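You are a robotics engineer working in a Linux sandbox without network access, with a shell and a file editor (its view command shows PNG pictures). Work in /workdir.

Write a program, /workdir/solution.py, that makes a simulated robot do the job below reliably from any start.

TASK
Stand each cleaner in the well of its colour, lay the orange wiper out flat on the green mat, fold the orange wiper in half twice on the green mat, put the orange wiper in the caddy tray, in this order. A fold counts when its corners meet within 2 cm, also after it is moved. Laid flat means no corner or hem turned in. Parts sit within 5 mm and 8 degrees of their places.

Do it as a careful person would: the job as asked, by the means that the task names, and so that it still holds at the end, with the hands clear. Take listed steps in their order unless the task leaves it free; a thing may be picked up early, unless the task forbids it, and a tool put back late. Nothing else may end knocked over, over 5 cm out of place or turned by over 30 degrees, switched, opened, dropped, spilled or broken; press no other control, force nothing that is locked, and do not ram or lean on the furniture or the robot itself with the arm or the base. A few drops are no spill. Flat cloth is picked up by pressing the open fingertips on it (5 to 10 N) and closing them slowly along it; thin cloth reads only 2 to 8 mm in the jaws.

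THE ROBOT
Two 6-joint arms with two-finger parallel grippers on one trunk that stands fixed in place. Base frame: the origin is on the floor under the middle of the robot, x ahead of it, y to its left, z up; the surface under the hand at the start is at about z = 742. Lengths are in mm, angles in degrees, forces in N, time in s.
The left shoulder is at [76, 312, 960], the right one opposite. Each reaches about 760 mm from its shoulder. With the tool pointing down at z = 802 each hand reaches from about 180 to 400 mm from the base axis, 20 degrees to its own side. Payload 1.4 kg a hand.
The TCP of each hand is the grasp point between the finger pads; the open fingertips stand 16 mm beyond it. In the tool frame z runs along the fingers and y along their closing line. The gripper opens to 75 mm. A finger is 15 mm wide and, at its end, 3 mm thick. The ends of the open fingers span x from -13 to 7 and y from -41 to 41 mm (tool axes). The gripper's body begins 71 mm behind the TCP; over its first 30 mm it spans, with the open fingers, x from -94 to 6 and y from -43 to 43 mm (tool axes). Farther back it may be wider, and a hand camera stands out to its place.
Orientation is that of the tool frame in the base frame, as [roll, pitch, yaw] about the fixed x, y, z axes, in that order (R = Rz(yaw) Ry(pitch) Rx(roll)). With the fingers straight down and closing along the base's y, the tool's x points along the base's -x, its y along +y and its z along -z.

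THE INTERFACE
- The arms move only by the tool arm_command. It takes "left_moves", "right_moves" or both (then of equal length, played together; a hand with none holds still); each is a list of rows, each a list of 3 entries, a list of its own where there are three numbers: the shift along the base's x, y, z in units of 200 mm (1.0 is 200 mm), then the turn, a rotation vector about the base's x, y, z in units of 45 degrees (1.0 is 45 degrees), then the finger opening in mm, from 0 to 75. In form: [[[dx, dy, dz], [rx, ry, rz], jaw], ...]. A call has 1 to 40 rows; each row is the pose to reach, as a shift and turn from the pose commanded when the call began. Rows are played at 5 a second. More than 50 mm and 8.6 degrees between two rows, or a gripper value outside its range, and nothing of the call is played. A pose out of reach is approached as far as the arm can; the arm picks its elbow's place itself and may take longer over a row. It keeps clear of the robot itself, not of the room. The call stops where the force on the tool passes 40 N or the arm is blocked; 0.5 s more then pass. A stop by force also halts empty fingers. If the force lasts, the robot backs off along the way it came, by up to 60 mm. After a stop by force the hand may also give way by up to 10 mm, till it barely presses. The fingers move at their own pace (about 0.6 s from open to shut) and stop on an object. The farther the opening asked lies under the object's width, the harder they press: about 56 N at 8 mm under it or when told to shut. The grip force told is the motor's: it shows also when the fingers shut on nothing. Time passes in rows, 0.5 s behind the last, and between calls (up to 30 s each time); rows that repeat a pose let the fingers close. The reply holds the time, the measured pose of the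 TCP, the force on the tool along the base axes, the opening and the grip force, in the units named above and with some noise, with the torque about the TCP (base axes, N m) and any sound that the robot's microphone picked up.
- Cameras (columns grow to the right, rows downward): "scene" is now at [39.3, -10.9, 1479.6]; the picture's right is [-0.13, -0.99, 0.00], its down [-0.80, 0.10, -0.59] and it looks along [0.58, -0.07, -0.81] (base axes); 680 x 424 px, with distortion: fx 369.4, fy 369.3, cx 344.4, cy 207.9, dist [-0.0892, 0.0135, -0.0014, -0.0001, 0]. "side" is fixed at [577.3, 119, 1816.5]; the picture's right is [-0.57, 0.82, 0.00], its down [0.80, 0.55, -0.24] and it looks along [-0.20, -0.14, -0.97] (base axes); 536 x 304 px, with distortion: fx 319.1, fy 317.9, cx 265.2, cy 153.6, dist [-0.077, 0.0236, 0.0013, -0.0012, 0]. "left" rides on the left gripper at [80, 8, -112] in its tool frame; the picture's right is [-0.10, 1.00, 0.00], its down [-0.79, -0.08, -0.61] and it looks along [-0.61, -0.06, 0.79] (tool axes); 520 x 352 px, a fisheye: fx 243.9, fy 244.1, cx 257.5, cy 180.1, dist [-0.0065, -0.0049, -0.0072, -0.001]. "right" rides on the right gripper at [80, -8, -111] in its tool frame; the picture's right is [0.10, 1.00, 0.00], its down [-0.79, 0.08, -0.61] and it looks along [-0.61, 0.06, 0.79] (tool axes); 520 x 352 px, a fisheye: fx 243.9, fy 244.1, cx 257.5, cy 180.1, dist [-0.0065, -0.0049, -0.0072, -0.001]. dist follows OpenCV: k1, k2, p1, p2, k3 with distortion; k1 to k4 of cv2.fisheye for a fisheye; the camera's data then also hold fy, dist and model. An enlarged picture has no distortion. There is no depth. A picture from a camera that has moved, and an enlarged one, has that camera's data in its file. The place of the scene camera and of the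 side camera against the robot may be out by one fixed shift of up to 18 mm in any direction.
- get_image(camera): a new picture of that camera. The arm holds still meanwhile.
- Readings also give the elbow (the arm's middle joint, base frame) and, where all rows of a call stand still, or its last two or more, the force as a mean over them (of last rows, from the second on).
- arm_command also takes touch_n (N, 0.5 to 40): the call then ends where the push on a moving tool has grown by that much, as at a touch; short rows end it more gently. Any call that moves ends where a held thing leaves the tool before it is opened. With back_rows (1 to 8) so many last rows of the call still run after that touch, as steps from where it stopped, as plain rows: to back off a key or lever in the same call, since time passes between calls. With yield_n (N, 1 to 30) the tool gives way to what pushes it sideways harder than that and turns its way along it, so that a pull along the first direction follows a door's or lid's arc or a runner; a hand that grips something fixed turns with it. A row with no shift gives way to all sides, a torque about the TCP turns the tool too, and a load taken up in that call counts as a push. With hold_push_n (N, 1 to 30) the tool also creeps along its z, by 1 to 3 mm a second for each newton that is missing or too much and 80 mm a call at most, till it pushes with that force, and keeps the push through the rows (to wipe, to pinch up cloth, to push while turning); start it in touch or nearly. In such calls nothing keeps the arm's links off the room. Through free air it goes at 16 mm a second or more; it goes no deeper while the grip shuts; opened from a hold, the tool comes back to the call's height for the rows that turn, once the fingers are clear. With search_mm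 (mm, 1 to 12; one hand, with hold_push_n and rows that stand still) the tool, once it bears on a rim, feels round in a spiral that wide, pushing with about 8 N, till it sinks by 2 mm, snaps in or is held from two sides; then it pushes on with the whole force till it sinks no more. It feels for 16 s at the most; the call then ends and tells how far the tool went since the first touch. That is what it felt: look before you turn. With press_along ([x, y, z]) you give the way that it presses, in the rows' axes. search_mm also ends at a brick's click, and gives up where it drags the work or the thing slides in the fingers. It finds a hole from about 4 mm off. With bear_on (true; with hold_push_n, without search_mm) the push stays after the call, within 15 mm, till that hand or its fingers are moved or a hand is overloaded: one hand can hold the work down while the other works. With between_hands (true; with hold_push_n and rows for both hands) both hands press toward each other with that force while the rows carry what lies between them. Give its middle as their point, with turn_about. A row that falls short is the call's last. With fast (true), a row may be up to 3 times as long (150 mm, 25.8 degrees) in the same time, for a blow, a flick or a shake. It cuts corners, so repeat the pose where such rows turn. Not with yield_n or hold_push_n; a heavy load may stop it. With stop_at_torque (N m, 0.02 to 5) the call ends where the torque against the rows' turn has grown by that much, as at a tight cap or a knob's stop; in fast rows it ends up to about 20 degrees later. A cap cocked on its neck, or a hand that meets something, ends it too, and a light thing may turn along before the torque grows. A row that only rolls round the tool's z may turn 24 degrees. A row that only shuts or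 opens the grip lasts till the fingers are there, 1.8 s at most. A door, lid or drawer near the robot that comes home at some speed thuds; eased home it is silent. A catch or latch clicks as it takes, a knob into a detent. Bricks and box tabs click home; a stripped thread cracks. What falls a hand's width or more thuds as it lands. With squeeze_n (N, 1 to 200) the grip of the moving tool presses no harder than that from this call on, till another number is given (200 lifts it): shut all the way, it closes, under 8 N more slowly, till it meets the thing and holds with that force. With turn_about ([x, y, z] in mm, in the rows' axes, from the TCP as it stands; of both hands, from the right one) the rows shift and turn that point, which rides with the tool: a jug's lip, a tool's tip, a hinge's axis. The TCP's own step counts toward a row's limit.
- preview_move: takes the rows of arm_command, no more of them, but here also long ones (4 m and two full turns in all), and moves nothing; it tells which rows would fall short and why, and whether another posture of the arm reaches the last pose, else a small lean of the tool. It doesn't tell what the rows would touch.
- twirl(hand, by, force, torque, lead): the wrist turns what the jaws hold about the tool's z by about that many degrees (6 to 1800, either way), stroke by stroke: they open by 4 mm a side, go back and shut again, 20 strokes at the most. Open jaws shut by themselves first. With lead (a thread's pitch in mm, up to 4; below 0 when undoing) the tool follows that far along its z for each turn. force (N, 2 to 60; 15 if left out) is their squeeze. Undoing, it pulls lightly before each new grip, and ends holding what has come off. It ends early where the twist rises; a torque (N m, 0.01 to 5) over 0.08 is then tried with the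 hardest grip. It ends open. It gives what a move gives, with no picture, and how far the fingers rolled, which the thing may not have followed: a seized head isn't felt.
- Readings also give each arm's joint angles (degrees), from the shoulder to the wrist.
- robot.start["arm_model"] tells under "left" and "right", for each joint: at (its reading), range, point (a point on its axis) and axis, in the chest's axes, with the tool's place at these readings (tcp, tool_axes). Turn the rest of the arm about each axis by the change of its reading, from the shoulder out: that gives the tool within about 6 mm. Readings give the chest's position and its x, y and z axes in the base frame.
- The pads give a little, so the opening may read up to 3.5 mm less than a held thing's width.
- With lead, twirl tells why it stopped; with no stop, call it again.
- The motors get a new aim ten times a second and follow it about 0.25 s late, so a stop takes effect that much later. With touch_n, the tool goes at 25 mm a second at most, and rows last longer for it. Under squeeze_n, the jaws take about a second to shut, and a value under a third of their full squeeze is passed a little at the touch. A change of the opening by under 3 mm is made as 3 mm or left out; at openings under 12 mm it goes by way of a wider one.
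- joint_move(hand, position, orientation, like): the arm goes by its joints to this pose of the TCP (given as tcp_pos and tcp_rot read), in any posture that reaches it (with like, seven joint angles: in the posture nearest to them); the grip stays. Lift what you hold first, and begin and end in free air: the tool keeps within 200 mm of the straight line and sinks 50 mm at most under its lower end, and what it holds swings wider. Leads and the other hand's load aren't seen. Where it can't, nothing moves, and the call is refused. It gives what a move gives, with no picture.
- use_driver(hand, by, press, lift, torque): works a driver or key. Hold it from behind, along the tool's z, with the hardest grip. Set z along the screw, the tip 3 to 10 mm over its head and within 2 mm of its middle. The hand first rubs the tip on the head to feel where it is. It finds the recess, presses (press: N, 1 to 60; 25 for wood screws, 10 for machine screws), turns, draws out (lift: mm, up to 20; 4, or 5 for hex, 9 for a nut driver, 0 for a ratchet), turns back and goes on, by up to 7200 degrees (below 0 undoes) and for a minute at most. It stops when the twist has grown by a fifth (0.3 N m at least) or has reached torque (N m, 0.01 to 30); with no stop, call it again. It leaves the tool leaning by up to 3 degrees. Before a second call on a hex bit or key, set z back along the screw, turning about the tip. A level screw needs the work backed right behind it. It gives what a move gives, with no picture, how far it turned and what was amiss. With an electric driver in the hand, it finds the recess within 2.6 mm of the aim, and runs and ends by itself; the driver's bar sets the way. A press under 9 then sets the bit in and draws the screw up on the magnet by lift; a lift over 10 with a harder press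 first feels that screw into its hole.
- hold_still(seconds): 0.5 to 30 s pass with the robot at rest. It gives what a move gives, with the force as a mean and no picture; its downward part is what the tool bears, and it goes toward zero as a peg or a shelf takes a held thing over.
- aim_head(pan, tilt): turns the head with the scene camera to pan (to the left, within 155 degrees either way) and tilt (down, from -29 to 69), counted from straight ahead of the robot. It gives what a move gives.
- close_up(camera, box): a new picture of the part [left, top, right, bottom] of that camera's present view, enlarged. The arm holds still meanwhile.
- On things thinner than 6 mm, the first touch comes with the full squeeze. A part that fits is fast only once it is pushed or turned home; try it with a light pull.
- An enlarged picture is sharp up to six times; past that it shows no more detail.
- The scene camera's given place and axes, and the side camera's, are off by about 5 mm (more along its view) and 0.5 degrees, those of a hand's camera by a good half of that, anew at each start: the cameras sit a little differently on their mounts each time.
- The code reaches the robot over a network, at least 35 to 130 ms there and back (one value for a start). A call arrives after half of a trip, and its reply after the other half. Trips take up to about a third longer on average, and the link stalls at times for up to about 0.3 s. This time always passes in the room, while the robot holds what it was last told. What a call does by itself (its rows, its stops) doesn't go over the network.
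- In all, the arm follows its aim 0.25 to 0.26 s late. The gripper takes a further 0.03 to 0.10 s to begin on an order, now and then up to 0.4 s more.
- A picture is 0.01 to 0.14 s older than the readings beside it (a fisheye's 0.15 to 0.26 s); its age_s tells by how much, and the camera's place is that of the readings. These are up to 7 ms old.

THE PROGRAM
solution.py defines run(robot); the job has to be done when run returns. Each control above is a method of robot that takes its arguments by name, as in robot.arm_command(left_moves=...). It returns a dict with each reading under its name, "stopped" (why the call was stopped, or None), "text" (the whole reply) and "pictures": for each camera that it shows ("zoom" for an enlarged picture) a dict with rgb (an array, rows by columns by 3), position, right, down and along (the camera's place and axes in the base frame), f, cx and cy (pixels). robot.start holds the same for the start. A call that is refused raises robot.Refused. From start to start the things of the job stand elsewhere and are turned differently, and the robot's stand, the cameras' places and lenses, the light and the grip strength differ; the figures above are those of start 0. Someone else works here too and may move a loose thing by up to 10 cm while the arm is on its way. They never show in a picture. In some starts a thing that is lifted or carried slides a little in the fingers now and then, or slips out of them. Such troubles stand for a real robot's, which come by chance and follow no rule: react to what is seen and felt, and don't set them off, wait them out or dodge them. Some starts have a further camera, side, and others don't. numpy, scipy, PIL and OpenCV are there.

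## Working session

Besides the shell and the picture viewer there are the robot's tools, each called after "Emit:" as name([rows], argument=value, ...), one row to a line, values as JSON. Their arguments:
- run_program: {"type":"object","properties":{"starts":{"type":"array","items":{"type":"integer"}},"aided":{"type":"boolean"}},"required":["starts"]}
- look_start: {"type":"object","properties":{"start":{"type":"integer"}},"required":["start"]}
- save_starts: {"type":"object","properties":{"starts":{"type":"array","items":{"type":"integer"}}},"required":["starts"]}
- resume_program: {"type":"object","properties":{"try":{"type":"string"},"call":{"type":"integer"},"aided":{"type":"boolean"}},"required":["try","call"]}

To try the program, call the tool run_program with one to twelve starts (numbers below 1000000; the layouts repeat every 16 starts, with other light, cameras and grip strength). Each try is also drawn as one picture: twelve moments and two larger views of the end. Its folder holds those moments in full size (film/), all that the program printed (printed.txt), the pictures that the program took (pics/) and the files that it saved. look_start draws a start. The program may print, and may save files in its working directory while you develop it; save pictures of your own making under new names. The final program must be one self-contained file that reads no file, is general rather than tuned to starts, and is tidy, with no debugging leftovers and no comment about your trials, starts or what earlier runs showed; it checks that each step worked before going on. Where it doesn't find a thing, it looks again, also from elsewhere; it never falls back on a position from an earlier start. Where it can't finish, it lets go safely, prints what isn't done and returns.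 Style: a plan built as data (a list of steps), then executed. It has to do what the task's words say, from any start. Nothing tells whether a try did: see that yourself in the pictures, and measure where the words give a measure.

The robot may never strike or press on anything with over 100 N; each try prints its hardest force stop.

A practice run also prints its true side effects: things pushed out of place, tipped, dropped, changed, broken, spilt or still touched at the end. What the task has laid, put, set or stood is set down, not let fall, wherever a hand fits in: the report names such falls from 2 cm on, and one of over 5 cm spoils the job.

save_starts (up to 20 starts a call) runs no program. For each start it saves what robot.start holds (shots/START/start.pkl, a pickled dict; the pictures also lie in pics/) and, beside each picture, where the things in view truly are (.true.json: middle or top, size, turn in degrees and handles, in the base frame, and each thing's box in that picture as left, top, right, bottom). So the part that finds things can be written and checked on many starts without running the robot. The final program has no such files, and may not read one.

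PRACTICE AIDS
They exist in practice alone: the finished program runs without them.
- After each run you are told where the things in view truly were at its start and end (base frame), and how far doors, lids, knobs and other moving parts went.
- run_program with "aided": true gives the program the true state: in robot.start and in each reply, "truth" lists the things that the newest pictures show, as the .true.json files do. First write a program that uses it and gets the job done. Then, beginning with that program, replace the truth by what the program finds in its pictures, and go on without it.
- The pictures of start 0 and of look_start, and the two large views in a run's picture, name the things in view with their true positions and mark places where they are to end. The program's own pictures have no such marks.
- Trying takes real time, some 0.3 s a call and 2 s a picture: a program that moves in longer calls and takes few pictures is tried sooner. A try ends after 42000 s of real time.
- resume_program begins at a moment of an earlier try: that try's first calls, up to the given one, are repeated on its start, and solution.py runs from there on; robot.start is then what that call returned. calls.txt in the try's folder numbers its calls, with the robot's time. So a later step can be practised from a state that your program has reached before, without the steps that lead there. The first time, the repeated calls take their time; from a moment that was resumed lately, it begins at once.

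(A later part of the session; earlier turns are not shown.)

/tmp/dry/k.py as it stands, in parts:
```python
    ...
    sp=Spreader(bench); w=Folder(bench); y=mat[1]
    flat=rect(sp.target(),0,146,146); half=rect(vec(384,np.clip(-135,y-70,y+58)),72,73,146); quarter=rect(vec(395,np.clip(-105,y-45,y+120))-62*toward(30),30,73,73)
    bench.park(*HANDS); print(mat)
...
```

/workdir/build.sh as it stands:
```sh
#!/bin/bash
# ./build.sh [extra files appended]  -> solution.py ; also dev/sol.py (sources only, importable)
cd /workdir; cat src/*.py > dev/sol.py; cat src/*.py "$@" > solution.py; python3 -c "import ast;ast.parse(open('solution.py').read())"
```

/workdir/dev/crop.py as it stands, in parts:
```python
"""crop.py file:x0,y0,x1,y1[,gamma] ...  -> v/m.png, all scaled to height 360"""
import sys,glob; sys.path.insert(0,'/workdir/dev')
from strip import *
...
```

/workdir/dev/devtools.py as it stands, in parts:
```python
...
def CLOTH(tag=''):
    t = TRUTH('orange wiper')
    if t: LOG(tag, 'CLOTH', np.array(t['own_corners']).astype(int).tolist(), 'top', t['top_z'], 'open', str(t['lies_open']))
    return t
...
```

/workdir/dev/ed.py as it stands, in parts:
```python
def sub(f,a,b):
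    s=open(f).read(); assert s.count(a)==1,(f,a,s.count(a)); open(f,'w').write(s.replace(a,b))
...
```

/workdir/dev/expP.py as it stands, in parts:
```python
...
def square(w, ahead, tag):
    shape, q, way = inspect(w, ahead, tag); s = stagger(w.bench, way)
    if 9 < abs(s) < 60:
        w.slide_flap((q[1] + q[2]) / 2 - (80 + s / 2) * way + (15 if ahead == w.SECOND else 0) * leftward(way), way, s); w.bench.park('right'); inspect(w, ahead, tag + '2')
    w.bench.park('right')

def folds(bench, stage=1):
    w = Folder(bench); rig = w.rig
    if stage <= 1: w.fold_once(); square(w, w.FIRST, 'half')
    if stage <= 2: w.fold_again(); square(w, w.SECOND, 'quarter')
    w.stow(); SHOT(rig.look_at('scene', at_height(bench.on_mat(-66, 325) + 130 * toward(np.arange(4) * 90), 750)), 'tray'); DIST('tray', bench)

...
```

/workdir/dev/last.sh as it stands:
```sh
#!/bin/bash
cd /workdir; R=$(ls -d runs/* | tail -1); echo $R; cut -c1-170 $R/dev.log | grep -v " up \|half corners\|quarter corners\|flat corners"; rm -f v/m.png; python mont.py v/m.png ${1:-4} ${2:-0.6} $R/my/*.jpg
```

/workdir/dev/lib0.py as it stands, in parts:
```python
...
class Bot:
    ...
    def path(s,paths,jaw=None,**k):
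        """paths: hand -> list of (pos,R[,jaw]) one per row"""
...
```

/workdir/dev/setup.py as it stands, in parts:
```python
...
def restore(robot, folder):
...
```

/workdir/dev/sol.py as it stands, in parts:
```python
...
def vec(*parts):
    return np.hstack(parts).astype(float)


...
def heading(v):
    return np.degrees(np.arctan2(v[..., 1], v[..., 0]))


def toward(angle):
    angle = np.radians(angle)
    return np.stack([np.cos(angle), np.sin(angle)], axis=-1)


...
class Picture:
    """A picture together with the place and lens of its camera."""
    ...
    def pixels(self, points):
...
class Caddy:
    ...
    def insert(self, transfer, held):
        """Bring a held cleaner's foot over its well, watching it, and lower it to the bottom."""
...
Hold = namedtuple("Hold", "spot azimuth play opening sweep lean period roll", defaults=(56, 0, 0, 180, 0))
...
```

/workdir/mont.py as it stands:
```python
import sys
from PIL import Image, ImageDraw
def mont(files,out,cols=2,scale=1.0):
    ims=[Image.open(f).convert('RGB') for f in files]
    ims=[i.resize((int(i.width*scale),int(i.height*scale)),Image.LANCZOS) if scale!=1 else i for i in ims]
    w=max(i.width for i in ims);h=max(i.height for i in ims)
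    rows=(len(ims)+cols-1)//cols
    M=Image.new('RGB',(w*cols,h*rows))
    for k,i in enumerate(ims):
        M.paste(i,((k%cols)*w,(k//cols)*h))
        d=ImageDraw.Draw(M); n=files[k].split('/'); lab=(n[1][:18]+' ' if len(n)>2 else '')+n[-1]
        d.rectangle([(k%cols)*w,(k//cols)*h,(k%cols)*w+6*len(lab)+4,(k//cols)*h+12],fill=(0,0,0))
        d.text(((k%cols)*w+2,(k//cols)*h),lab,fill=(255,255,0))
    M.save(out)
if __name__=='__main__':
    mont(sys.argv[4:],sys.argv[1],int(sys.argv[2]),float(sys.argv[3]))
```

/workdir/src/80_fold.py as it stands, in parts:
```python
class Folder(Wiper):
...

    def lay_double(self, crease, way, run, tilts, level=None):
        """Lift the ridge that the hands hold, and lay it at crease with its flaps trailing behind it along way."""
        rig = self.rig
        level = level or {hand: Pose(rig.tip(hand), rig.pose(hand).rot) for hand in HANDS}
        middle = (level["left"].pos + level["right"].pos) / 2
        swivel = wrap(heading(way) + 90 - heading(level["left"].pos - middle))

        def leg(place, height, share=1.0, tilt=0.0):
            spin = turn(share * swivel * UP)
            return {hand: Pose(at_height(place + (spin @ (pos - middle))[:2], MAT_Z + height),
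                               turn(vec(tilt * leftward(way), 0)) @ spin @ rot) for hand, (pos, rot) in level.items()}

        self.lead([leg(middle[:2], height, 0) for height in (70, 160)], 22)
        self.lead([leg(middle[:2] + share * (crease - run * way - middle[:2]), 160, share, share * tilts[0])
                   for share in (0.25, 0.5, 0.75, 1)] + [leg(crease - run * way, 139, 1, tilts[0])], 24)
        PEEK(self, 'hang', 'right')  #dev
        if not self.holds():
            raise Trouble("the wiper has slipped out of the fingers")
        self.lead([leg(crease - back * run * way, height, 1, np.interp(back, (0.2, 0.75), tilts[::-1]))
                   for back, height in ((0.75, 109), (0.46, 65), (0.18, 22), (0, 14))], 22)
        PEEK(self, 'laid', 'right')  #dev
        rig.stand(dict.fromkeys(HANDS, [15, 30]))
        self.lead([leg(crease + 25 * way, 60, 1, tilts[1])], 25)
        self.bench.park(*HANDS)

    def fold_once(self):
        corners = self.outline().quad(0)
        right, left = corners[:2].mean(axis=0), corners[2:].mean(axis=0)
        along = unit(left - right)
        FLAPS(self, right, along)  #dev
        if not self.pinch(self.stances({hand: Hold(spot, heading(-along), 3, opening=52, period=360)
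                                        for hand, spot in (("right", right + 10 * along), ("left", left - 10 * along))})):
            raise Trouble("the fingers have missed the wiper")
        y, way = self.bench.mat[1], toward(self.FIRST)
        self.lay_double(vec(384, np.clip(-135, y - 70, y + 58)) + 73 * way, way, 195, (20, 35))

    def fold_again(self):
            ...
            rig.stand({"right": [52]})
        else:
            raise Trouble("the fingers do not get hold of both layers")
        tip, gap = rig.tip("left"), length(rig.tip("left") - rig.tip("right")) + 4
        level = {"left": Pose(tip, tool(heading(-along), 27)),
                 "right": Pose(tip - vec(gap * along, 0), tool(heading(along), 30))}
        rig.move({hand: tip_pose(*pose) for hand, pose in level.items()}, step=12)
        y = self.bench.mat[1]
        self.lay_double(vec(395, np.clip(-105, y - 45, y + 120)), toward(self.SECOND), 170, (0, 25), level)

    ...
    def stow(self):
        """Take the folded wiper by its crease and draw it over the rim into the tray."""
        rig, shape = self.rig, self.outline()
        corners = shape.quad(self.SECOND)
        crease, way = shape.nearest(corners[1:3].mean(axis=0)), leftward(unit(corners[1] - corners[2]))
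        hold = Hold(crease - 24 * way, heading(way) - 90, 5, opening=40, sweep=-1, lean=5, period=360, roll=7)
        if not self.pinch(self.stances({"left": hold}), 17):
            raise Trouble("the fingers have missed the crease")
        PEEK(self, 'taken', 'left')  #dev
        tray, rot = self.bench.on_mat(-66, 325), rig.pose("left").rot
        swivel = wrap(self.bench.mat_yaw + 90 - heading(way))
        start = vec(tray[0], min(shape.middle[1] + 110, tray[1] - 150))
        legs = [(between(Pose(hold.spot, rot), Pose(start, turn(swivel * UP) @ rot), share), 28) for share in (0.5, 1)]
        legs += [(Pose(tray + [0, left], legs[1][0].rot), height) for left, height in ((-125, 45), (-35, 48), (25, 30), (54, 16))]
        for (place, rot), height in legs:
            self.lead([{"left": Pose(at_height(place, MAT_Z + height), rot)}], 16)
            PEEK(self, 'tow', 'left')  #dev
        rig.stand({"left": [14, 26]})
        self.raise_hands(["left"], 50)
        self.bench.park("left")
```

```bash
cd /workdir && cat > dev/cfg.py <<'E'

def run2(robot):
    rig, bench, w = restore(robot, '/workdir/runs/013_start8')
    folds(bench)
E
./build.sh dev/devtools.py dev/setup.py dev/expP.py dev/cfg.py && cut -c1-200 runs/039_start8/dev.log
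```

```text
[1 t285] == look 0.956 C [[478, -224, 752], [485, 67, 743], [196, 77, 746], [190, -219, 756]] d [291, 289, 296, 288, 412, 411] top 756.0 open 1.0
[6 t296] stroke left tip [219.5  41.1 747.6] az -25.1 lean -25.5 F [1.1, 1.1, 7.4] w 0.0 39.5
[6 t296] pin right tip [ 447.5 -194.6  746.4] az 10.1 lean -0.1 F [1.6, 0.0, 8.9] w 0.0 40.7
[7 t299] stroked left tip [187.4  72.9 747.4] az -24.6 lean -22.2 F [9.0, -5.2, 12.1] w 0.0 39.8
[7 t299] pin right tip [ 447.5 -194.8  746.2] az 10.1 lean -0.1 F [-1.9, -0.1, 10.6] w 0.0 40.9
[11 t304] stroke right tip [ 449.4 -194.2  746.4] az 10.5 lean -0.1 F [-2.7, 0.4, 6.0] w 0.0 41.0
[11 t304] pin left tip [218.9  42.4 747.5] az -24.6 lean -25.7 F [1.3, -0.6, 10.1] w 0.0 38.9
[12 t307] stroked right tip [ 485.1 -234.5  747. ] az 10.1 lean -1.7 F [-6.1, 1.4, 4.0] w 0.0 41.0
[12 t307] pin left tip [218.9  42.4 747.5] az -24.6 lean -25.7 F [2.2, -0.5, 9.4] w 0.0 39.7
[18 t318] stroke left tip [455.6  34.5 742.8] az -24.3 lean 10.1 F [3.3, -2.3, 8.6] w 0.0 39.4
[18 t318] pin right tip [ 224.3 -187.4  750.5] az 22.5 lean -31.1 F [4.8, 1.1, 11.8] w 0.0 40.3
[19 t320] stroked left tip [491.4  74.8 743.5] az -24.1 lean 10.2 F [-1.3, -1.9, 3.8] w 0.0 39.3
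[19 t320] pin right tip [ 224.3 -187.5  750.7] az 22.5 lean -31.1 F [6.0, 1.1, 9.5] w 0.0 40.8
[23 t326] stroke right tip [ 225.4 -186.   750.8] az 22.4 lean -30.3 F [0.9, 0.0, 5.1] w 0.0 40.9
[23 t326] pin left tip [457.5  35.3 742.5] az -24.8 lean 10.4 F [2.4, -1.1, 9.8] w 0.0 39.2
[24 t329] stroked right tip [ 171.1 -229.4  755.8] az 22.0 lean -30.1 F [1.6, 1.3, -1.5] w 0.0 41.4
[24 t329] pin left tip [457.5  35.3 742.2] az -24.8 lean 10.2 F [-2.6, 2.5, 9.1] w 0.0 39.2
[27 t335]   text: right hand out of reach, approached as far as the arm can: row 1 (row 1: the arm would meet the robot's body; short by 5.0 mm and 1.0 degrees)
[27 t335] TROUBLE a move ended early: the right hand fell short
[27 t335] end left tip [303.5 491.4 948.1] az 0.6 lean 0.1 F [2.2, 1.8, 0.9] w 0.0 39.3
[27 t335] end right tip [ 173.9 -229.6  787.4] az 22.0 lean -27.0 F [1.6, 1.1, -1.3] w 0.0 40.6
```

Emit:
resume_program(try="039_start8", call=137, aided=true)

```text
start 8: the program ran to its end; ended at 416 s after 79 calls; force stops 0; side effects: none; picture: runs/040_start8/film.png
truly, at the start (base frame, mm): contact cleaner can middle [688.0, 130.0, 802.0], turned 134.0 degrees; alcohol bottle middle [607.0, 212.0, 790.0], turned -26.0 degrees; swab tube middle [502.0, 162.0, 785.0], turned -116.0 degrees; grease pen middle [617.0, 310.0, 795.0], turned -88.0 degrees; orange wiper middle [334.0, -63.0, 764.0], its own corners [[382.0, 26.0, 750.0], [389.0, -71.0, 743.0], [308.0, -124.0, 743.0], [319.0, 15.0, 789.0]], 21% lying open; green mat top [360.0, -95.0, 742.0], turned 90.0 degrees; caddy tray top [294.0, 230.0, 744.0], turned 90.0 degrees; cleaning caddy middle [325.0, 230.0, 759.0], turned -90.0 degrees; black plug middle [422.0, 407.0, 746.0], turned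 -90.0 degrees; black lead middle [294.0, 431.0, 743.0]; black plug middle [422.0, 455.0, 746.0], turned -90.0 degrees; blue plug middle [422.0, 509.0, 746.0], turned -90.0 degrees; blue lead middle [294.0, 533.0, 743.0]; blue plug middle [422.0, 557.0, 746.0], turned -90.0 degrees; brown plug middle [422.0, 611.0, 746.0], turned -90.0 degrees; brown lead middle [294.0, 635.0, 743.0]
truly, at the end (base frame, mm): contact cleaner can middle [688.0, 130.0, 802.0], turned 134.0 degrees; alcohol bottle middle [607.0, 212.0, 790.0], turned -26.0 degrees; swab tube middle [502.0, 162.0, 785.0], turned -116.0 degrees; grease pen middle [617.0, 310.0, 795.0], turned -88.0 degrees; orange wiper middle [369.0, -144.0, 748.0], its own corners [[350.0, -238.0, 746.0], [351.0, -240.0, 756.0], [362.0, -235.0, 747.0], [375.0, -224.0, 743.0]], 25% lying open; green mat top [360.0, -95.0, 742.0], turned 90.0 degrees; caddy tray top [294.0, 230.0, 744.0], turned 90.0 degrees; blue work t-shirt middle [374.0, -616.0, 786.0], its own corners (two of the hem, then the upper outer ends) [[472.0, -659.0, 742.0], [440.0, -640.0, 741.0], [471.0, -576.0, 770.0], [470.0, -590.0, 744.0]], the middle of its top edge [315.0, -595.0, 819.0], 12% lying open; cleaning caddy middle [325.0, 230.0, 759.0], turned -90.0 degrees
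```

```bash
cd /workdir && dev/last.sh 6 0.5
```

```text
runs/040_start8
[1 t285] == look 0.956 C [[478, -224, 752], [485, 67, 743], [196, 77, 746], [190, -219, 756]] d [291, 289, 296, 288, 412, 411] top 756.0 open 1.0
[1 t285] flaps [-146.5 -149.4  139.7  141.5]
[5 t296] down [ 332.1 -210.7  744. ] right tip [ 331.9 -211.   745.9] az -91.2 lean -0.2 F [-1.8, -2.5, 11.4] w 52.1 0.1
[5 t296] down [335.9  58.9 744. ] left tip [335.6  58.  743.5] az -90.9 lean 0.0 F [-0.9, 0.5, 8.6] w 51.7 0.1
[6 t298]   stop: stopped in row 3 (left hand): the held thing left the tool; the commanded pose is now the measured one
[7 t301] shut right tip [ 335.5 -209.   746. ] az -91.3 lean -1.1 F [0.7, -0.7, 9.5] w 2.3 55.8
[7 t301] shut left tip [335.7  59.4 743.6] az -91.0 lean -0.5 F [-1.0, 1.5, 6.1] w 2.3 55.5
[11 t308] hang C [[485, -274, 749], [205, -209, 757], [198, -235, 761], [477, -307, 752]] d [287, 27, 288, 34, 289, 289] top 899.0 open 0.12
[11 t308]  right tip [ 474.3 -292.7  883.2] az -21.4 lean 6.4 F [0.4, -0.9, 1.2] w 2.3 55.4
[13 t312] laid C [[501, -239, 743], [225, -140, 756], [225, -140, 758], [503, -230, 760]] d [293, 2, 292, 19, 293, 292] top 765.0 open 0.5
[13 t312]  right tip [ 533.4 -110.7  755.3] az -38.1 lean 0.7 F [-7.4, -1.9, 1.4] w 2.3 56.2
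[18 t323] == half 0.480 C [[501, -240, 743], [224, -142, 753], [223, -139, 753], [502, -231, 760]] d [293, 3, 293, 19, 295, 291] top 760.0 open 0.51
[18 t323] sides [144.3 295.  144.9 288.1] stagger -5.7
[24 t330] == look 0.479 C [[501, -240, 743], [224, -142, 753], [223, -139, 753], [502, -231, 760]] d [293, 3, 293, 19, 295, 291] top 760.0 open 0.51
[24 t330] flaps [-147.8  146.   147.9 -145.9]
[30 t344] down [407.1 -59.  744. ] left tip [408.  -58.6 743.3] az -108.5 lean 18.0 F [2.4, -1.3, 8.5] w 54.0 0.1
[31 t348] shut left tip [407.4 -58.4 742.4] az -108.3 lean 18.1 F [-4.1, 3.4, 8.1] w 2.3 56.1
[33 t349] pinched right tip [ 366.  -177.6  759.3] az 71.3 lean 36.1 F [-0.6, -0.1, 1.9] w 51.7 0.1
[33 t349]    rel [[-3, -145, -16], [-2, 141, -4], [3, 142, -4], [6, -142, 0]] top [False  True  True False]
[36 t352] arch right tip [ 366.5 -176.7  754.7] az 71.4 lean 36.1 F [-1.8, -0.5, 1.7] w 51.7 0.1
[36 t352]    rel [[10, -126, -12], [10, 123, 1], [14, 124, 0], [18, -123, 3]] top [False  True  True False]
[38 t353] shut right tip [ 367.8 -176.9  755.4] az 71.4 lean 36.2 F [-0.2, -1.0, 0.6] w 3.8 55.9
[38 t353]    rel [[2, -106, -12], [6, 107, 0], [3, 101, -3], [10, -97, 4]] top [False  True  True False]
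[42 t360] hang C [[273, -250, 771], [260, -247, 773], [267, -274, 790], [294, -244, 780]] d [13, 32, 41, 23, 31, 34] top 918.0 open 0.1
[42 t360]  right tip [ 280.8 -248.3  884.6] az 109.5 lean 28.7 F [-0.2, 1.3, 2.3] w 3.4 56.4
[44 t364] laid C [[343, -223, 743], [347, -231, 750], [351, -232, 749], [360, -217, 743]] d [11, 4, 18, 18, 13, 20] top 787.0 open 0.23
[44 t364]  right tip [ 426.8 -164.9  755.9] az 120.6 lean 28.7 F [-5.2, -1.4, 2.0] w 3.4 56.2
[50 t376] == quarter 0.237 C [[341, -223, 743], [345, -232, 748], [348, -233, 748], [360, -217, 743]] d [11, 3, 20, 19, 13, 21] top 768.0 open 0.25
[50 t376] sides [141.8 141.9 153.4 142.7] stagger 10.9
[59 t389] slid 10.9 [7.3 7.2 0.5]
[62 t393] == quarter2 0.236 C [[345, -227, 743], [346, -232, 752], [348, -232, 753], [370, -214, 743]] d [10, 2, 30, 28, 11, 31] top 761.0 open 0.26
[62 t393] sides [143.9 145.8 145.3 142.4] stagger 15.3
[68 t402] == look 0.236 C [[345, -227, 743], [346, -232, 752], [348, -232, 753], [370, -214, 743]] d [10, 2, 30, 28, 11, 31] top 761.0 open 0.26
[74 t412] down [418.8 -92.7 744. ] left tip [421.1 -92.9 744.3] az -53.2 lean 20.3 F [-3.5, 2.0, 9.6] w 39.9 0.0
[75 t415] shut left tip [ 416.  -103.9  744.9] az -53.4 lean 21.6 F [4.8, 0.8, 10.9] w 0.0 43.3
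[76 t416]   stop: stopped in row 4 (left hand): the held thing left the tool; the commanded pose is now the measured one
[76 t416] TROUBLE the fingers have missed the crease
[76 t416] end left tip [ 406.2 -104.5  765.5] az -53.6 lean 20.2 F [0.1, -0.6, -1.7] w 0.0 43.1
[76 t416] end right tip [ 301.1 -490.2  943.5] az 0.7 lean 0.5 F [-1.4, 1.7, -0.9] w 74.9 0.1
```

View /workdir/v/m.png

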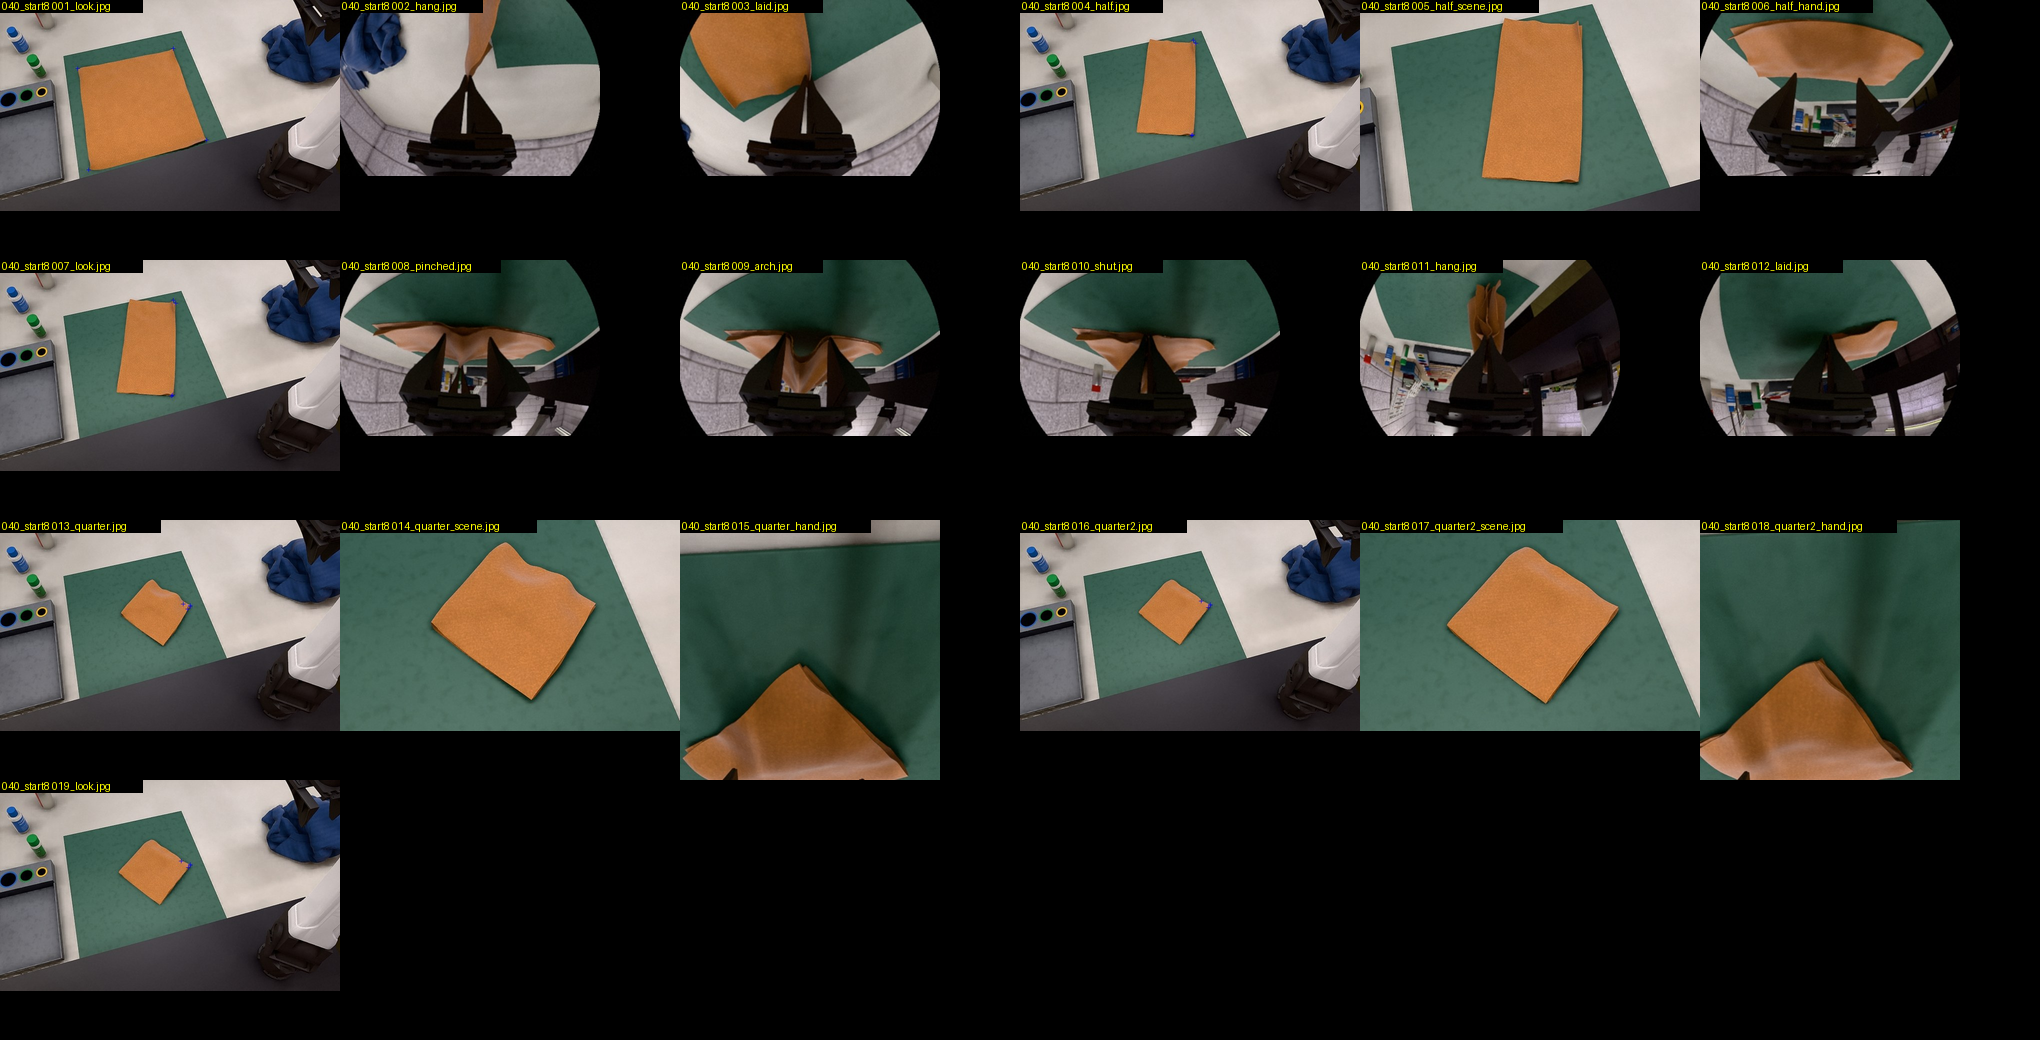

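```bash
cd /workdir && cat dev/crop.py; cat > dev/cc.py <<'E'
# cc.py out half scale pkl... : crops round the truth corners, numbered
import sys,pickle,cv2,numpy as np; sys.path[:0]=['/workdir/dev']
from sol import *
def load(f):
    d=pickle.load(open(f,'rb')); p=Picture.__new__(Picture); p.__dict__.update(d['pic']); p.rgb=cv2.imdecode(d['png'],1); return d,p
if __name__=='__main__':
    tiles=[]; half=int(sys.argv[1]); sc=float(sys.argv[2])
    for f in sys.argv[3:]:
        d,p=load(f); e=d['extra'] or {}
        off=e['off'] if 'off' in e else e['mat']-d['truth']['green mat']['top'][:2]
        C=np.array(d['truth']['orange wiper']['own_corners'])+vec(off,0); px=p.pixels(C); m=px.mean(0)
        M=np.array([[sc,0,sc*(half-m[0])],[0,sc,sc*(half-m[1])]]); im=cv2.warpAffine(p.rgb,M,(int(2*half*sc),)*2,flags=cv2.INTER_CUBIC)
        for k,q in enumerate(px):
            q=(M@vec(q,1)).astype(int); cv2.circle(im,tuple(map(int,q)),2,(0,0,255),-1); cv2.putText(im,str(k),(int(q[0])+4,int(q[1])),0,.4,(0,0,255))
        tiles.append(im)
    cv2.imwrite('/workdir/v/m.png',np.hstack(tiles)[...,::-1])
E
python dev/cc.py 110 2 runs/040_start8/my/01{4,5,7,8}*.pkl; grep -n "" runs/040_start8/calls.txt | sed -n '183,192p' | cut -c1-120
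```

```text
"""crop.py file:x0,y0,x1,y1[,gamma] ...  -> v/m.png, all scaled to height 360"""
import sys,glob; sys.path.insert(0,'/workdir/dev')
from strip import *
out=[]
for a in sys.argv[1:]:
    f,b=a.split(':'); b=[float(v) for v in b.split(',')]; x0,y0,x1,y1=map(int,b[:4]); g=b[4] if len(b)>4 else 1
    im=loadshot(glob.glob(f)[0])[0].rgb[y0:y1,x0:x1]
    out.append(np.uint8(255*(cv2.resize(im,(int(360*im.shape[1]/im.shape[0]),360),interpolation=cv2.INTER_CUBIC)/255.)**g))
Image.fromarray(np.hstack(out)).save('/workdir/v/m.png')
183:183 363.6 s arm_command
184:184 363.7 s get_image
185:185 365.1 s arm_command
186:186 366.6 s arm_command
187:187 370.9 s arm_command
188:188 374.4 s arm_command
189:189 375.6 s arm_command
190:190 375.7 s close_up
191:191 375.9 s close_up
192:192 379.5 s arm_command
```

View /workdir/v/m.png

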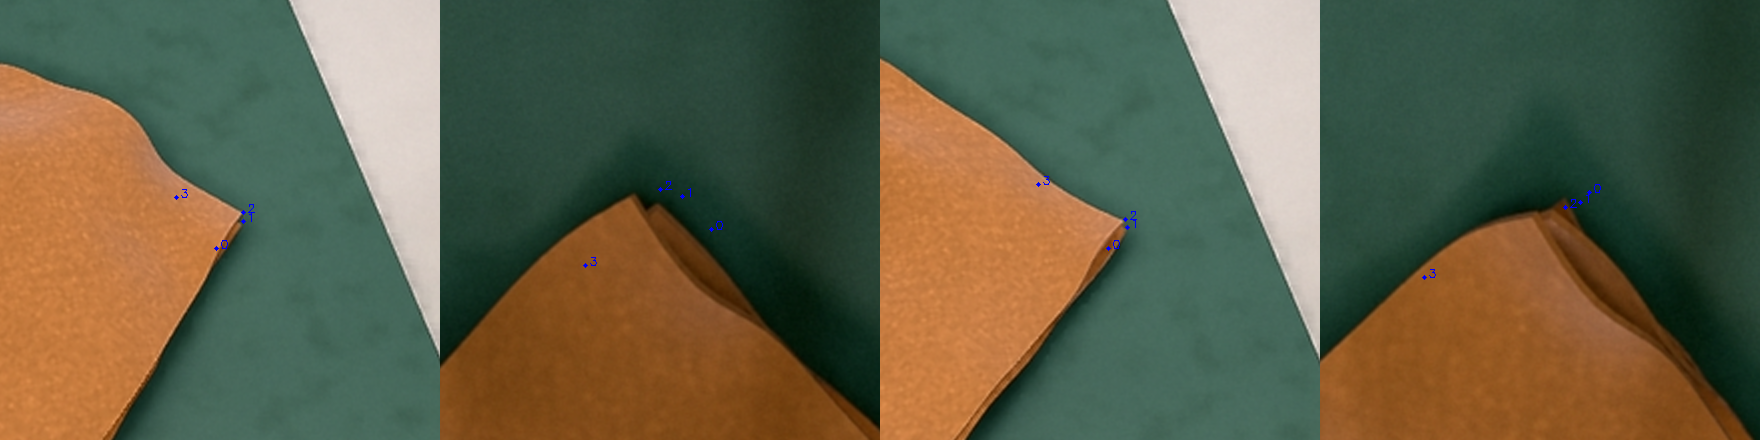

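```bash
cd /workdir && python - <<'E'
import sys; sys.path.insert(0,'dev')
from ed import *
f='src/80_fold.py'
sub(f,'''    def lay_double(self, crease, way, run, tilts, level=None):''','''    def lay_double(self, crease, way, run, drop, tilts, level=None):''')
sub(f,'''[leg(crease - run * way, 139, 1, tilts[0])], 24)''','''[leg(crease - run * way, drop + 8, 1, tilts[0])], 24)''')
sub(f,'''((0.75, 109), (0.46, 65), (0.18, 22), (0, 14))], 22)''','''((0.85, drop - 12), (0.6, drop - 45), (0.25, 24), (0, 14))], 22)''')
sub(f,'''way, 195, (20, 35))''','''way, 205, 131, (20, 35))''')
sub(f,'''vec(395, np.clip(-105, y - 45, y + 120)), toward(self.SECOND), 170, (0, 25), level)''','''vec(425, np.clip(-90, y - 45, y + 120)), toward(self.SECOND), 205, 112, (0, 25), level)''')
sub(f,'''Hold(crease - 24 * way, heading(way) - 90, 5, opening=40, sweep=-1, lean=5, period=360, roll=7)''','''Hold(crease - 32 * way, heading(way) - 90, 5, opening=48, sweep=-1, lean=10, period=360, roll=3)''')
f='dev/expP.py'
sub(f,'if 9 < abs(s) < 60','if 14 < abs(s) < 60')
E
./build.sh dev/devtools.py dev/setup.py dev/expP.py dev/cfg.py; cd /tmp/dry; sed -i 's/vec(395,np.clip(-105,y-45,y+120))/vec(425,np.clip(-90,y-45,y+120))/' k.py; python k.py fold1 fold2 stow
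```

```text
(360, -95)
   fold1 31 s room/clear/gap/limb/tilt [  7  13  61  13 -35]     
   fold2 38 s room/clear/gap/limb/tilt [  8  18  23  57 -36]     
   stow 26 s room/clear/gap/limb/tilt [ 12  13  99  99 -15]     
(410, -245)
   fold1 32 s room/clear/gap/limb/tilt [  9   7  58  10 -48]     
   fold2 38 s room/clear/gap/limb/tilt [  5   4  15  50 -36]     
   stow 25 s room/clear/gap/limb/tilt [ 14  16  99  99 -20]     
(360, -245)
   fold1 32 s room/clear/gap/limb/tilt [  5   8  58  13 -46]     
   fold2 39 s room/clear/gap/limb/tilt [ -5   3  17  50 -36] l[ 405 -120  786]    
   stow 25 s room/clear/gap/limb/tilt [ 15  11  99  99 -25]     
(360, -45)
   fold1 31 s room/clear/gap/limb/tilt [  9  14  60  12 -35]     
   fold2 37 s room/clear/gap/limb/tilt [  8  18  23  57 -36]     
   stow 26 s room/clear/gap/limb/tilt [  9  13  99  99 -15]     
(410, -95)
   fold1 31 s room/clear/gap/limb/tilt [  7  13  61  14 -35]     
   fold2 37 s room/clear/gap/limb/tilt [  8  18  23  57 -36]     
   stow 26 s room/clear/gap/limb/tilt [  9  17  99  99 -15]     
```

Emit:
resume_program(try="040_start8", call=137, aided=true)

```text
start 8: the program ran to its end; ended at 433 s after 89 calls; force stops 0; side effects: none; picture: runs/041_start8/film.png
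truly, at the start (base frame, mm): contact cleaner can middle [688.0, 130.0, 802.0], turned 134.0 degrees; alcohol bottle middle [607.0, 212.0, 790.0], turned -26.0 degrees; swab tube middle [502.0, 162.0, 785.0], turned -116.0 degrees; grease pen middle [617.0, 310.0, 795.0], turned -88.0 degrees; orange wiper middle [334.0, -63.0, 764.0], its own corners [[382.0, 26.0, 750.0], [389.0, -71.0, 743.0], [308.0, -124.0, 743.0], [319.0, 15.0, 789.0]], 21% lying open; green mat top [360.0, -95.0, 742.0], turned 90.0 degrees; caddy tray top [294.0, 230.0, 744.0], turned 90.0 degrees; cleaning caddy middle [325.0, 230.0, 759.0], turned -90.0 degrees; black plug middle [422.0, 407.0, 746.0], turned -90.0 degrees; black lead middle [294.0, 431.0, 743.0]; black plug middle [422.0, 455.0, 746.0], turned -90.0 degrees; blue plug middle [422.0, 509.0, 746.0], turned -90.0 degrees; blue lead middle [294.0, 533.0, 743.0]; blue plug middle [422.0, 557.0, 746.0], turned -90.0 degrees; brown plug middle [422.0, 611.0, 746.0], turned -90.0 degrees; brown lead middle [294.0, 635.0, 743.0]
truly, at the end (base frame, mm): contact cleaner can middle [688.0, 130.0, 802.0], turned 134.0 degrees; alcohol bottle middle [607.0, 212.0, 790.0], turned -26.0 degrees; swab tube middle [502.0, 162.0, 785.0], turned -116.0 degrees; grease pen middle [617.0, 310.0, 795.0], turned -88.0 degrees; orange wiper middle [283.0, 224.0, 748.0], its own corners [[339.0, 144.0, 753.0], [343.0, 149.0, 761.0], [346.0, 152.0, 759.0], [343.0, 151.0, 745.0]], 26% lying open; green mat top [360.0, -95.0, 742.0], turned 90.0 degrees; caddy tray top [294.0, 230.0, 744.0], turned 90.0 degrees; blue work t-shirt middle [374.0, -616.0, 786.0], its own corners (two of the hem, then the upper outer ends) [[472.0, -659.0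, 742.0], [440.0, -640.0, 741.0], [471.0, -576.0, 770.0], [470.0, -590.0, 744.0]], the middle of its top edge [315.0, -595.0, 819.0], 12% lying open; blue lead middle [294.0, 533.0, 743.0]; black lead middle [294.0, 431.0, 743.0]; blue plug middle [422.0, 509.0, 746.0], turned -90.0 degrees; black plug middle [422.0, 455.0, 746.0], turned -90.0 degrees; blue plug middle [422.0, 557.0, 746.0], turned -90.0 degrees; black plug middle [422.0, 407.0, 746.0], turned -90.0 degrees; brown lead middle [294.0, 635.0, 743.0]; brown plug middle [422.0, 611.0, 746.0], turned -90.0 degrees
```

```bash
cd /workdir && dev/last.sh 7 0.42
```

```text
runs/041_start8
[1 t285] == look 0.956 C [[478, -224, 752], [485, 67, 743], [196, 77, 746], [190, -219, 756]] d [291, 289, 296, 288, 412, 411] top 756.0 open 1.0
[1 t285] flaps [-146.5 -149.4  139.7  141.5]
[7 t298] down [ 332.1 -210.7  744. ] right tip [ 332.3 -210.9  745.8] az -91.0 lean -0.0 F [-1.8, -2.1, 13.3] w 52.1 0.1
[7 t298] down [335.9  58.9 744. ] left tip [337.3  58.7 743.5] az -91.2 lean 0.0 F [-2.3, 0.7, 10.6] w 51.7 0.0
[8 t303] shut right tip [ 337.2 -208.7  745.9] az -91.1 lean -0.5 F [2.1, 0.7, 7.1] w 2.3 51.2
[8 t303] shut left tip [337.1  60.8 743.7] az -91.3 lean -0.3 F [0.5, -2.7, 7.6] w 2.3 56.1
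[12 t311] hang C [[482, -290, 746], [204, -220, 750], [191, -242, 758], [472, -325, 750]] d [286, 26, 293, 36, 295, 287] top 894.0 open 0.13
[12 t311]  right tip [ 472.9 -302.3  881.1] az -19.8 lean 4.8 F [-5.7, -0.3, -0.9] w 2.3 50.5
[14 t314] laid C [[499, -243, 743], [223, -141, 755], [222, -140, 758], [498, -235, 758]] d [294, 3, 291, 17, 295, 290] top 766.0 open 0.5
[14 t314]  right tip [ 532.2 -112.1  756.1] az -29.6 lean 6.8 F [-7.0, -2.2, 1.4] w 2.3 50.6
[19 t325] == half 0.480 C [[499, -243, 743], [221, -143, 753], [221, -140, 754], [498, -236, 758]] d [295, 3, 293, 16, 296, 292] top 758.0 open 0.52
[19 t325] sides [143.  295.8 145.6 288. ] stagger -4.5
[25 t333] == look 0.480 C [[499, -243, 743], [221, -143, 753], [221, -140, 754], [498, -236, 758]] d [295, 3, 293, 16, 296, 292] top 758.0 open 0.52
[25 t333] flaps [-150.2  145.2  146.2 -146.9]
[31 t346] down [404.9 -61.2 744. ] left tip [406.  -61.  743.1] az -109.5 lean 17.8 F [-2.2, 2.5, 8.7] w 54.0 0.3
[32 t350] shut left tip [402.9 -59.4 742.4] az -109.4 lean 17.9 F [0.1, -1.1, 9.5] w 2.3 56.7
[34 t352] pinched right tip [ 363.3 -178.3  759.4] az 70.6 lean 35.9 F [-0.7, 0.5, 0.9] w 51.7 0.1
[34 t352]    rel [[-2, -146, -16], [-6, 143, -5], [-1, 144, -5], [6, -141, -1]] top [False  True  True False]
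[37 t354] arch right tip [ 363.4 -177.6  755.1] az 70.4 lean 36.1 F [1.9, -0.5, -0.2] w 51.7 0.0
[37 t354]    rel [[9, -130, -12], [8, 123, 0], [13, 125, 0], [17, -124, 3]] top [False  True  True False]
[39 t356] shut right tip [ 363.3 -177.8  755. ] az 70.4 lean 36.1 F [-0.5, -0.5, -0.1] w 8.7 44.1
[39 t356]    rel [[5, -114, -12], [5, 110, 2], [6, 106, 0], [14, -108, 3]] top [False  True  True False]
[44 t360] arch right tip [ 361.8 -178.4  754.2] az 70.3 lean 36.1 F [2.0, -0.3, -1.8] w 52.1 0.1
[44 t360]    rel [[7, -115, -11], [9, 108, 2], [9, 103, 0], [16, -109, 4]] top [False  True  True False]
[46 t362] shut right tip [ 362.8 -178.4  754.8] az 70.3 lean 36.1 F [1.3, -0.2, 1.4] w 3.4 55.5
[46 t362]    rel [[1, -98, -12], [3, 87, -2], [1, 86, -2], [10, -91, 4]] top [False  True  True False]
[50 t370] hang C [[284, -250, 762], [277, -255, 767], [277, -266, 778], [291, -244, 772]] d [9, 15, 26, 13, 23, 18] top 911.0 open 0.11
[50 t370]  right tip [ 278.7 -252.3  864. ] az 109.2 lean 28.6 F [-1.1, 1.1, 1.1] w 3.4 56.5
[52 t373] laid C [[387, -211, 745], [394, -214, 752], [402, -215, 748], [393, -193, 743]] d [10, 9, 24, 19, 15, 22] top 801.0 open 0.22
[52 t373]  right tip [ 459.2 -149.8  756.3] az 120.1 lean 29.9 F [1.5, 1.8, -0.5] w 3.4 56.4
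[58 t394] == quarter 0.244 C [[384, -211, 744], [390, -215, 750], [397, -216, 747], [393, -193, 743]] d [9, 7, 23, 20, 14, 23] top 761.0 open 0.26
[58 t394] sides [146.3 141.2 150.9 151.1] stagger 5.8
[64 t403] == look 0.244 C [[384, -211, 744], [390, -215, 750], [397, -216, 747], [393, -193, 743]] d [9, 7, 23, 20, 14, 23] top 761.0 open 0.26
[67 t411] down [445.  -74.4 744. ] left tip [444.1 -74.8 743.9] az -45.5 lean 20.1 F [-4.0, 4.9, 8.4] w 48.3 0.0
[68 t413] shut left tip [436.2 -94.9 744.9] az -45.4 lean 22.1 F [-2.0, 4.4, 7.5] w 4.6 13.8
[70 t415] taken C [[384, -212, 744], [388, -216, 749], [393, -217, 748], [393, -193, 743]] d [7, 5, 24, 21, 11, 24] top 777.0 open 0.24
[70 t415]  left tip [428.5 -90.4 764.2] az -45.3 lean 19.8 F [0.6, 0.1, -1.6] w 4.6 12.7
[72 t417] tow C [[405, -178, 748], [412, -174, 759], [417, -172, 757], [408, -166, 743]] d [13, 5, 17, 13, 16, 18] top 787.0 open 0.23
[72 t417]  left tip [355.1 -49.5 772.8] az -22.8 lean 19.9 F [2.9, -2.5, -1.5] w 4.2 12.7
[74 t419] tow C [[388, -107, 751], [388, -101, 759], [392, -98, 758], [388, -96, 743]] d [10, 5, 15, 13, 12, 16] top 792.0 open 0.23
[74 t419]  left tip [290.3  -6.8 771.3] az 1.0 lean 5.6 F [-2.4, 2.3, 0.5] w 4.2 11.8
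[76 t422] tow C [[347, -8, 751], [350, -3, 759], [354, 0, 758], [351, 2, 743]] d [9, 5, 15, 13, 12, 16] top 803.0 open 0.22
[76 t422]  left tip [285.7 115.3 785.3] az 0.8 lean 9.4 F [2.5, -1.9, -2.1] w 4.2 12.5
[78 t424] tow C [[345, 77, 747], [349, 80, 754], [353, 83, 753], [349, 86, 743]] d [8, 5, 11, 10, 11, 12] top 808.0 open 0.23
[78 t424]  left tip [288.2 203.  789.8] az 1.0 lean 10.2 F [1.8, -0.9, 0.7] w 4.2 11.8
[80 t426] tow C [[343, 144, 759], [347, 146, 762], [350, 147, 761], [346, 146, 745]] d [5, 3, 16, 14, 7, 17] top 796.0 open 0.23
[80 t426]  left tip [286.9 265.5 774. ] az 1.1 lean 5.3 F [-1.8, -0.6, 0.7] w 4.2 12.7
[82 t427] tow C [[334, 154, 753], [338, 159, 761], [341, 161, 760], [338, 161, 745]] d [10, 3, 15, 11, 12, 16] top 785.0 open 0.24
[82 t427]  left tip [288.1 291.8 757.7] az -0.5 lean 1.7 F [-1.4, 0.3, 1.5] w 4.2 12.2
[86 t433] tray C [[334, 154, 753], [338, 159, 761], [341, 162, 759], [338, 161, 745]] d [10, 4, 14, 11, 12, 16] top 761.0 open 0.26
```

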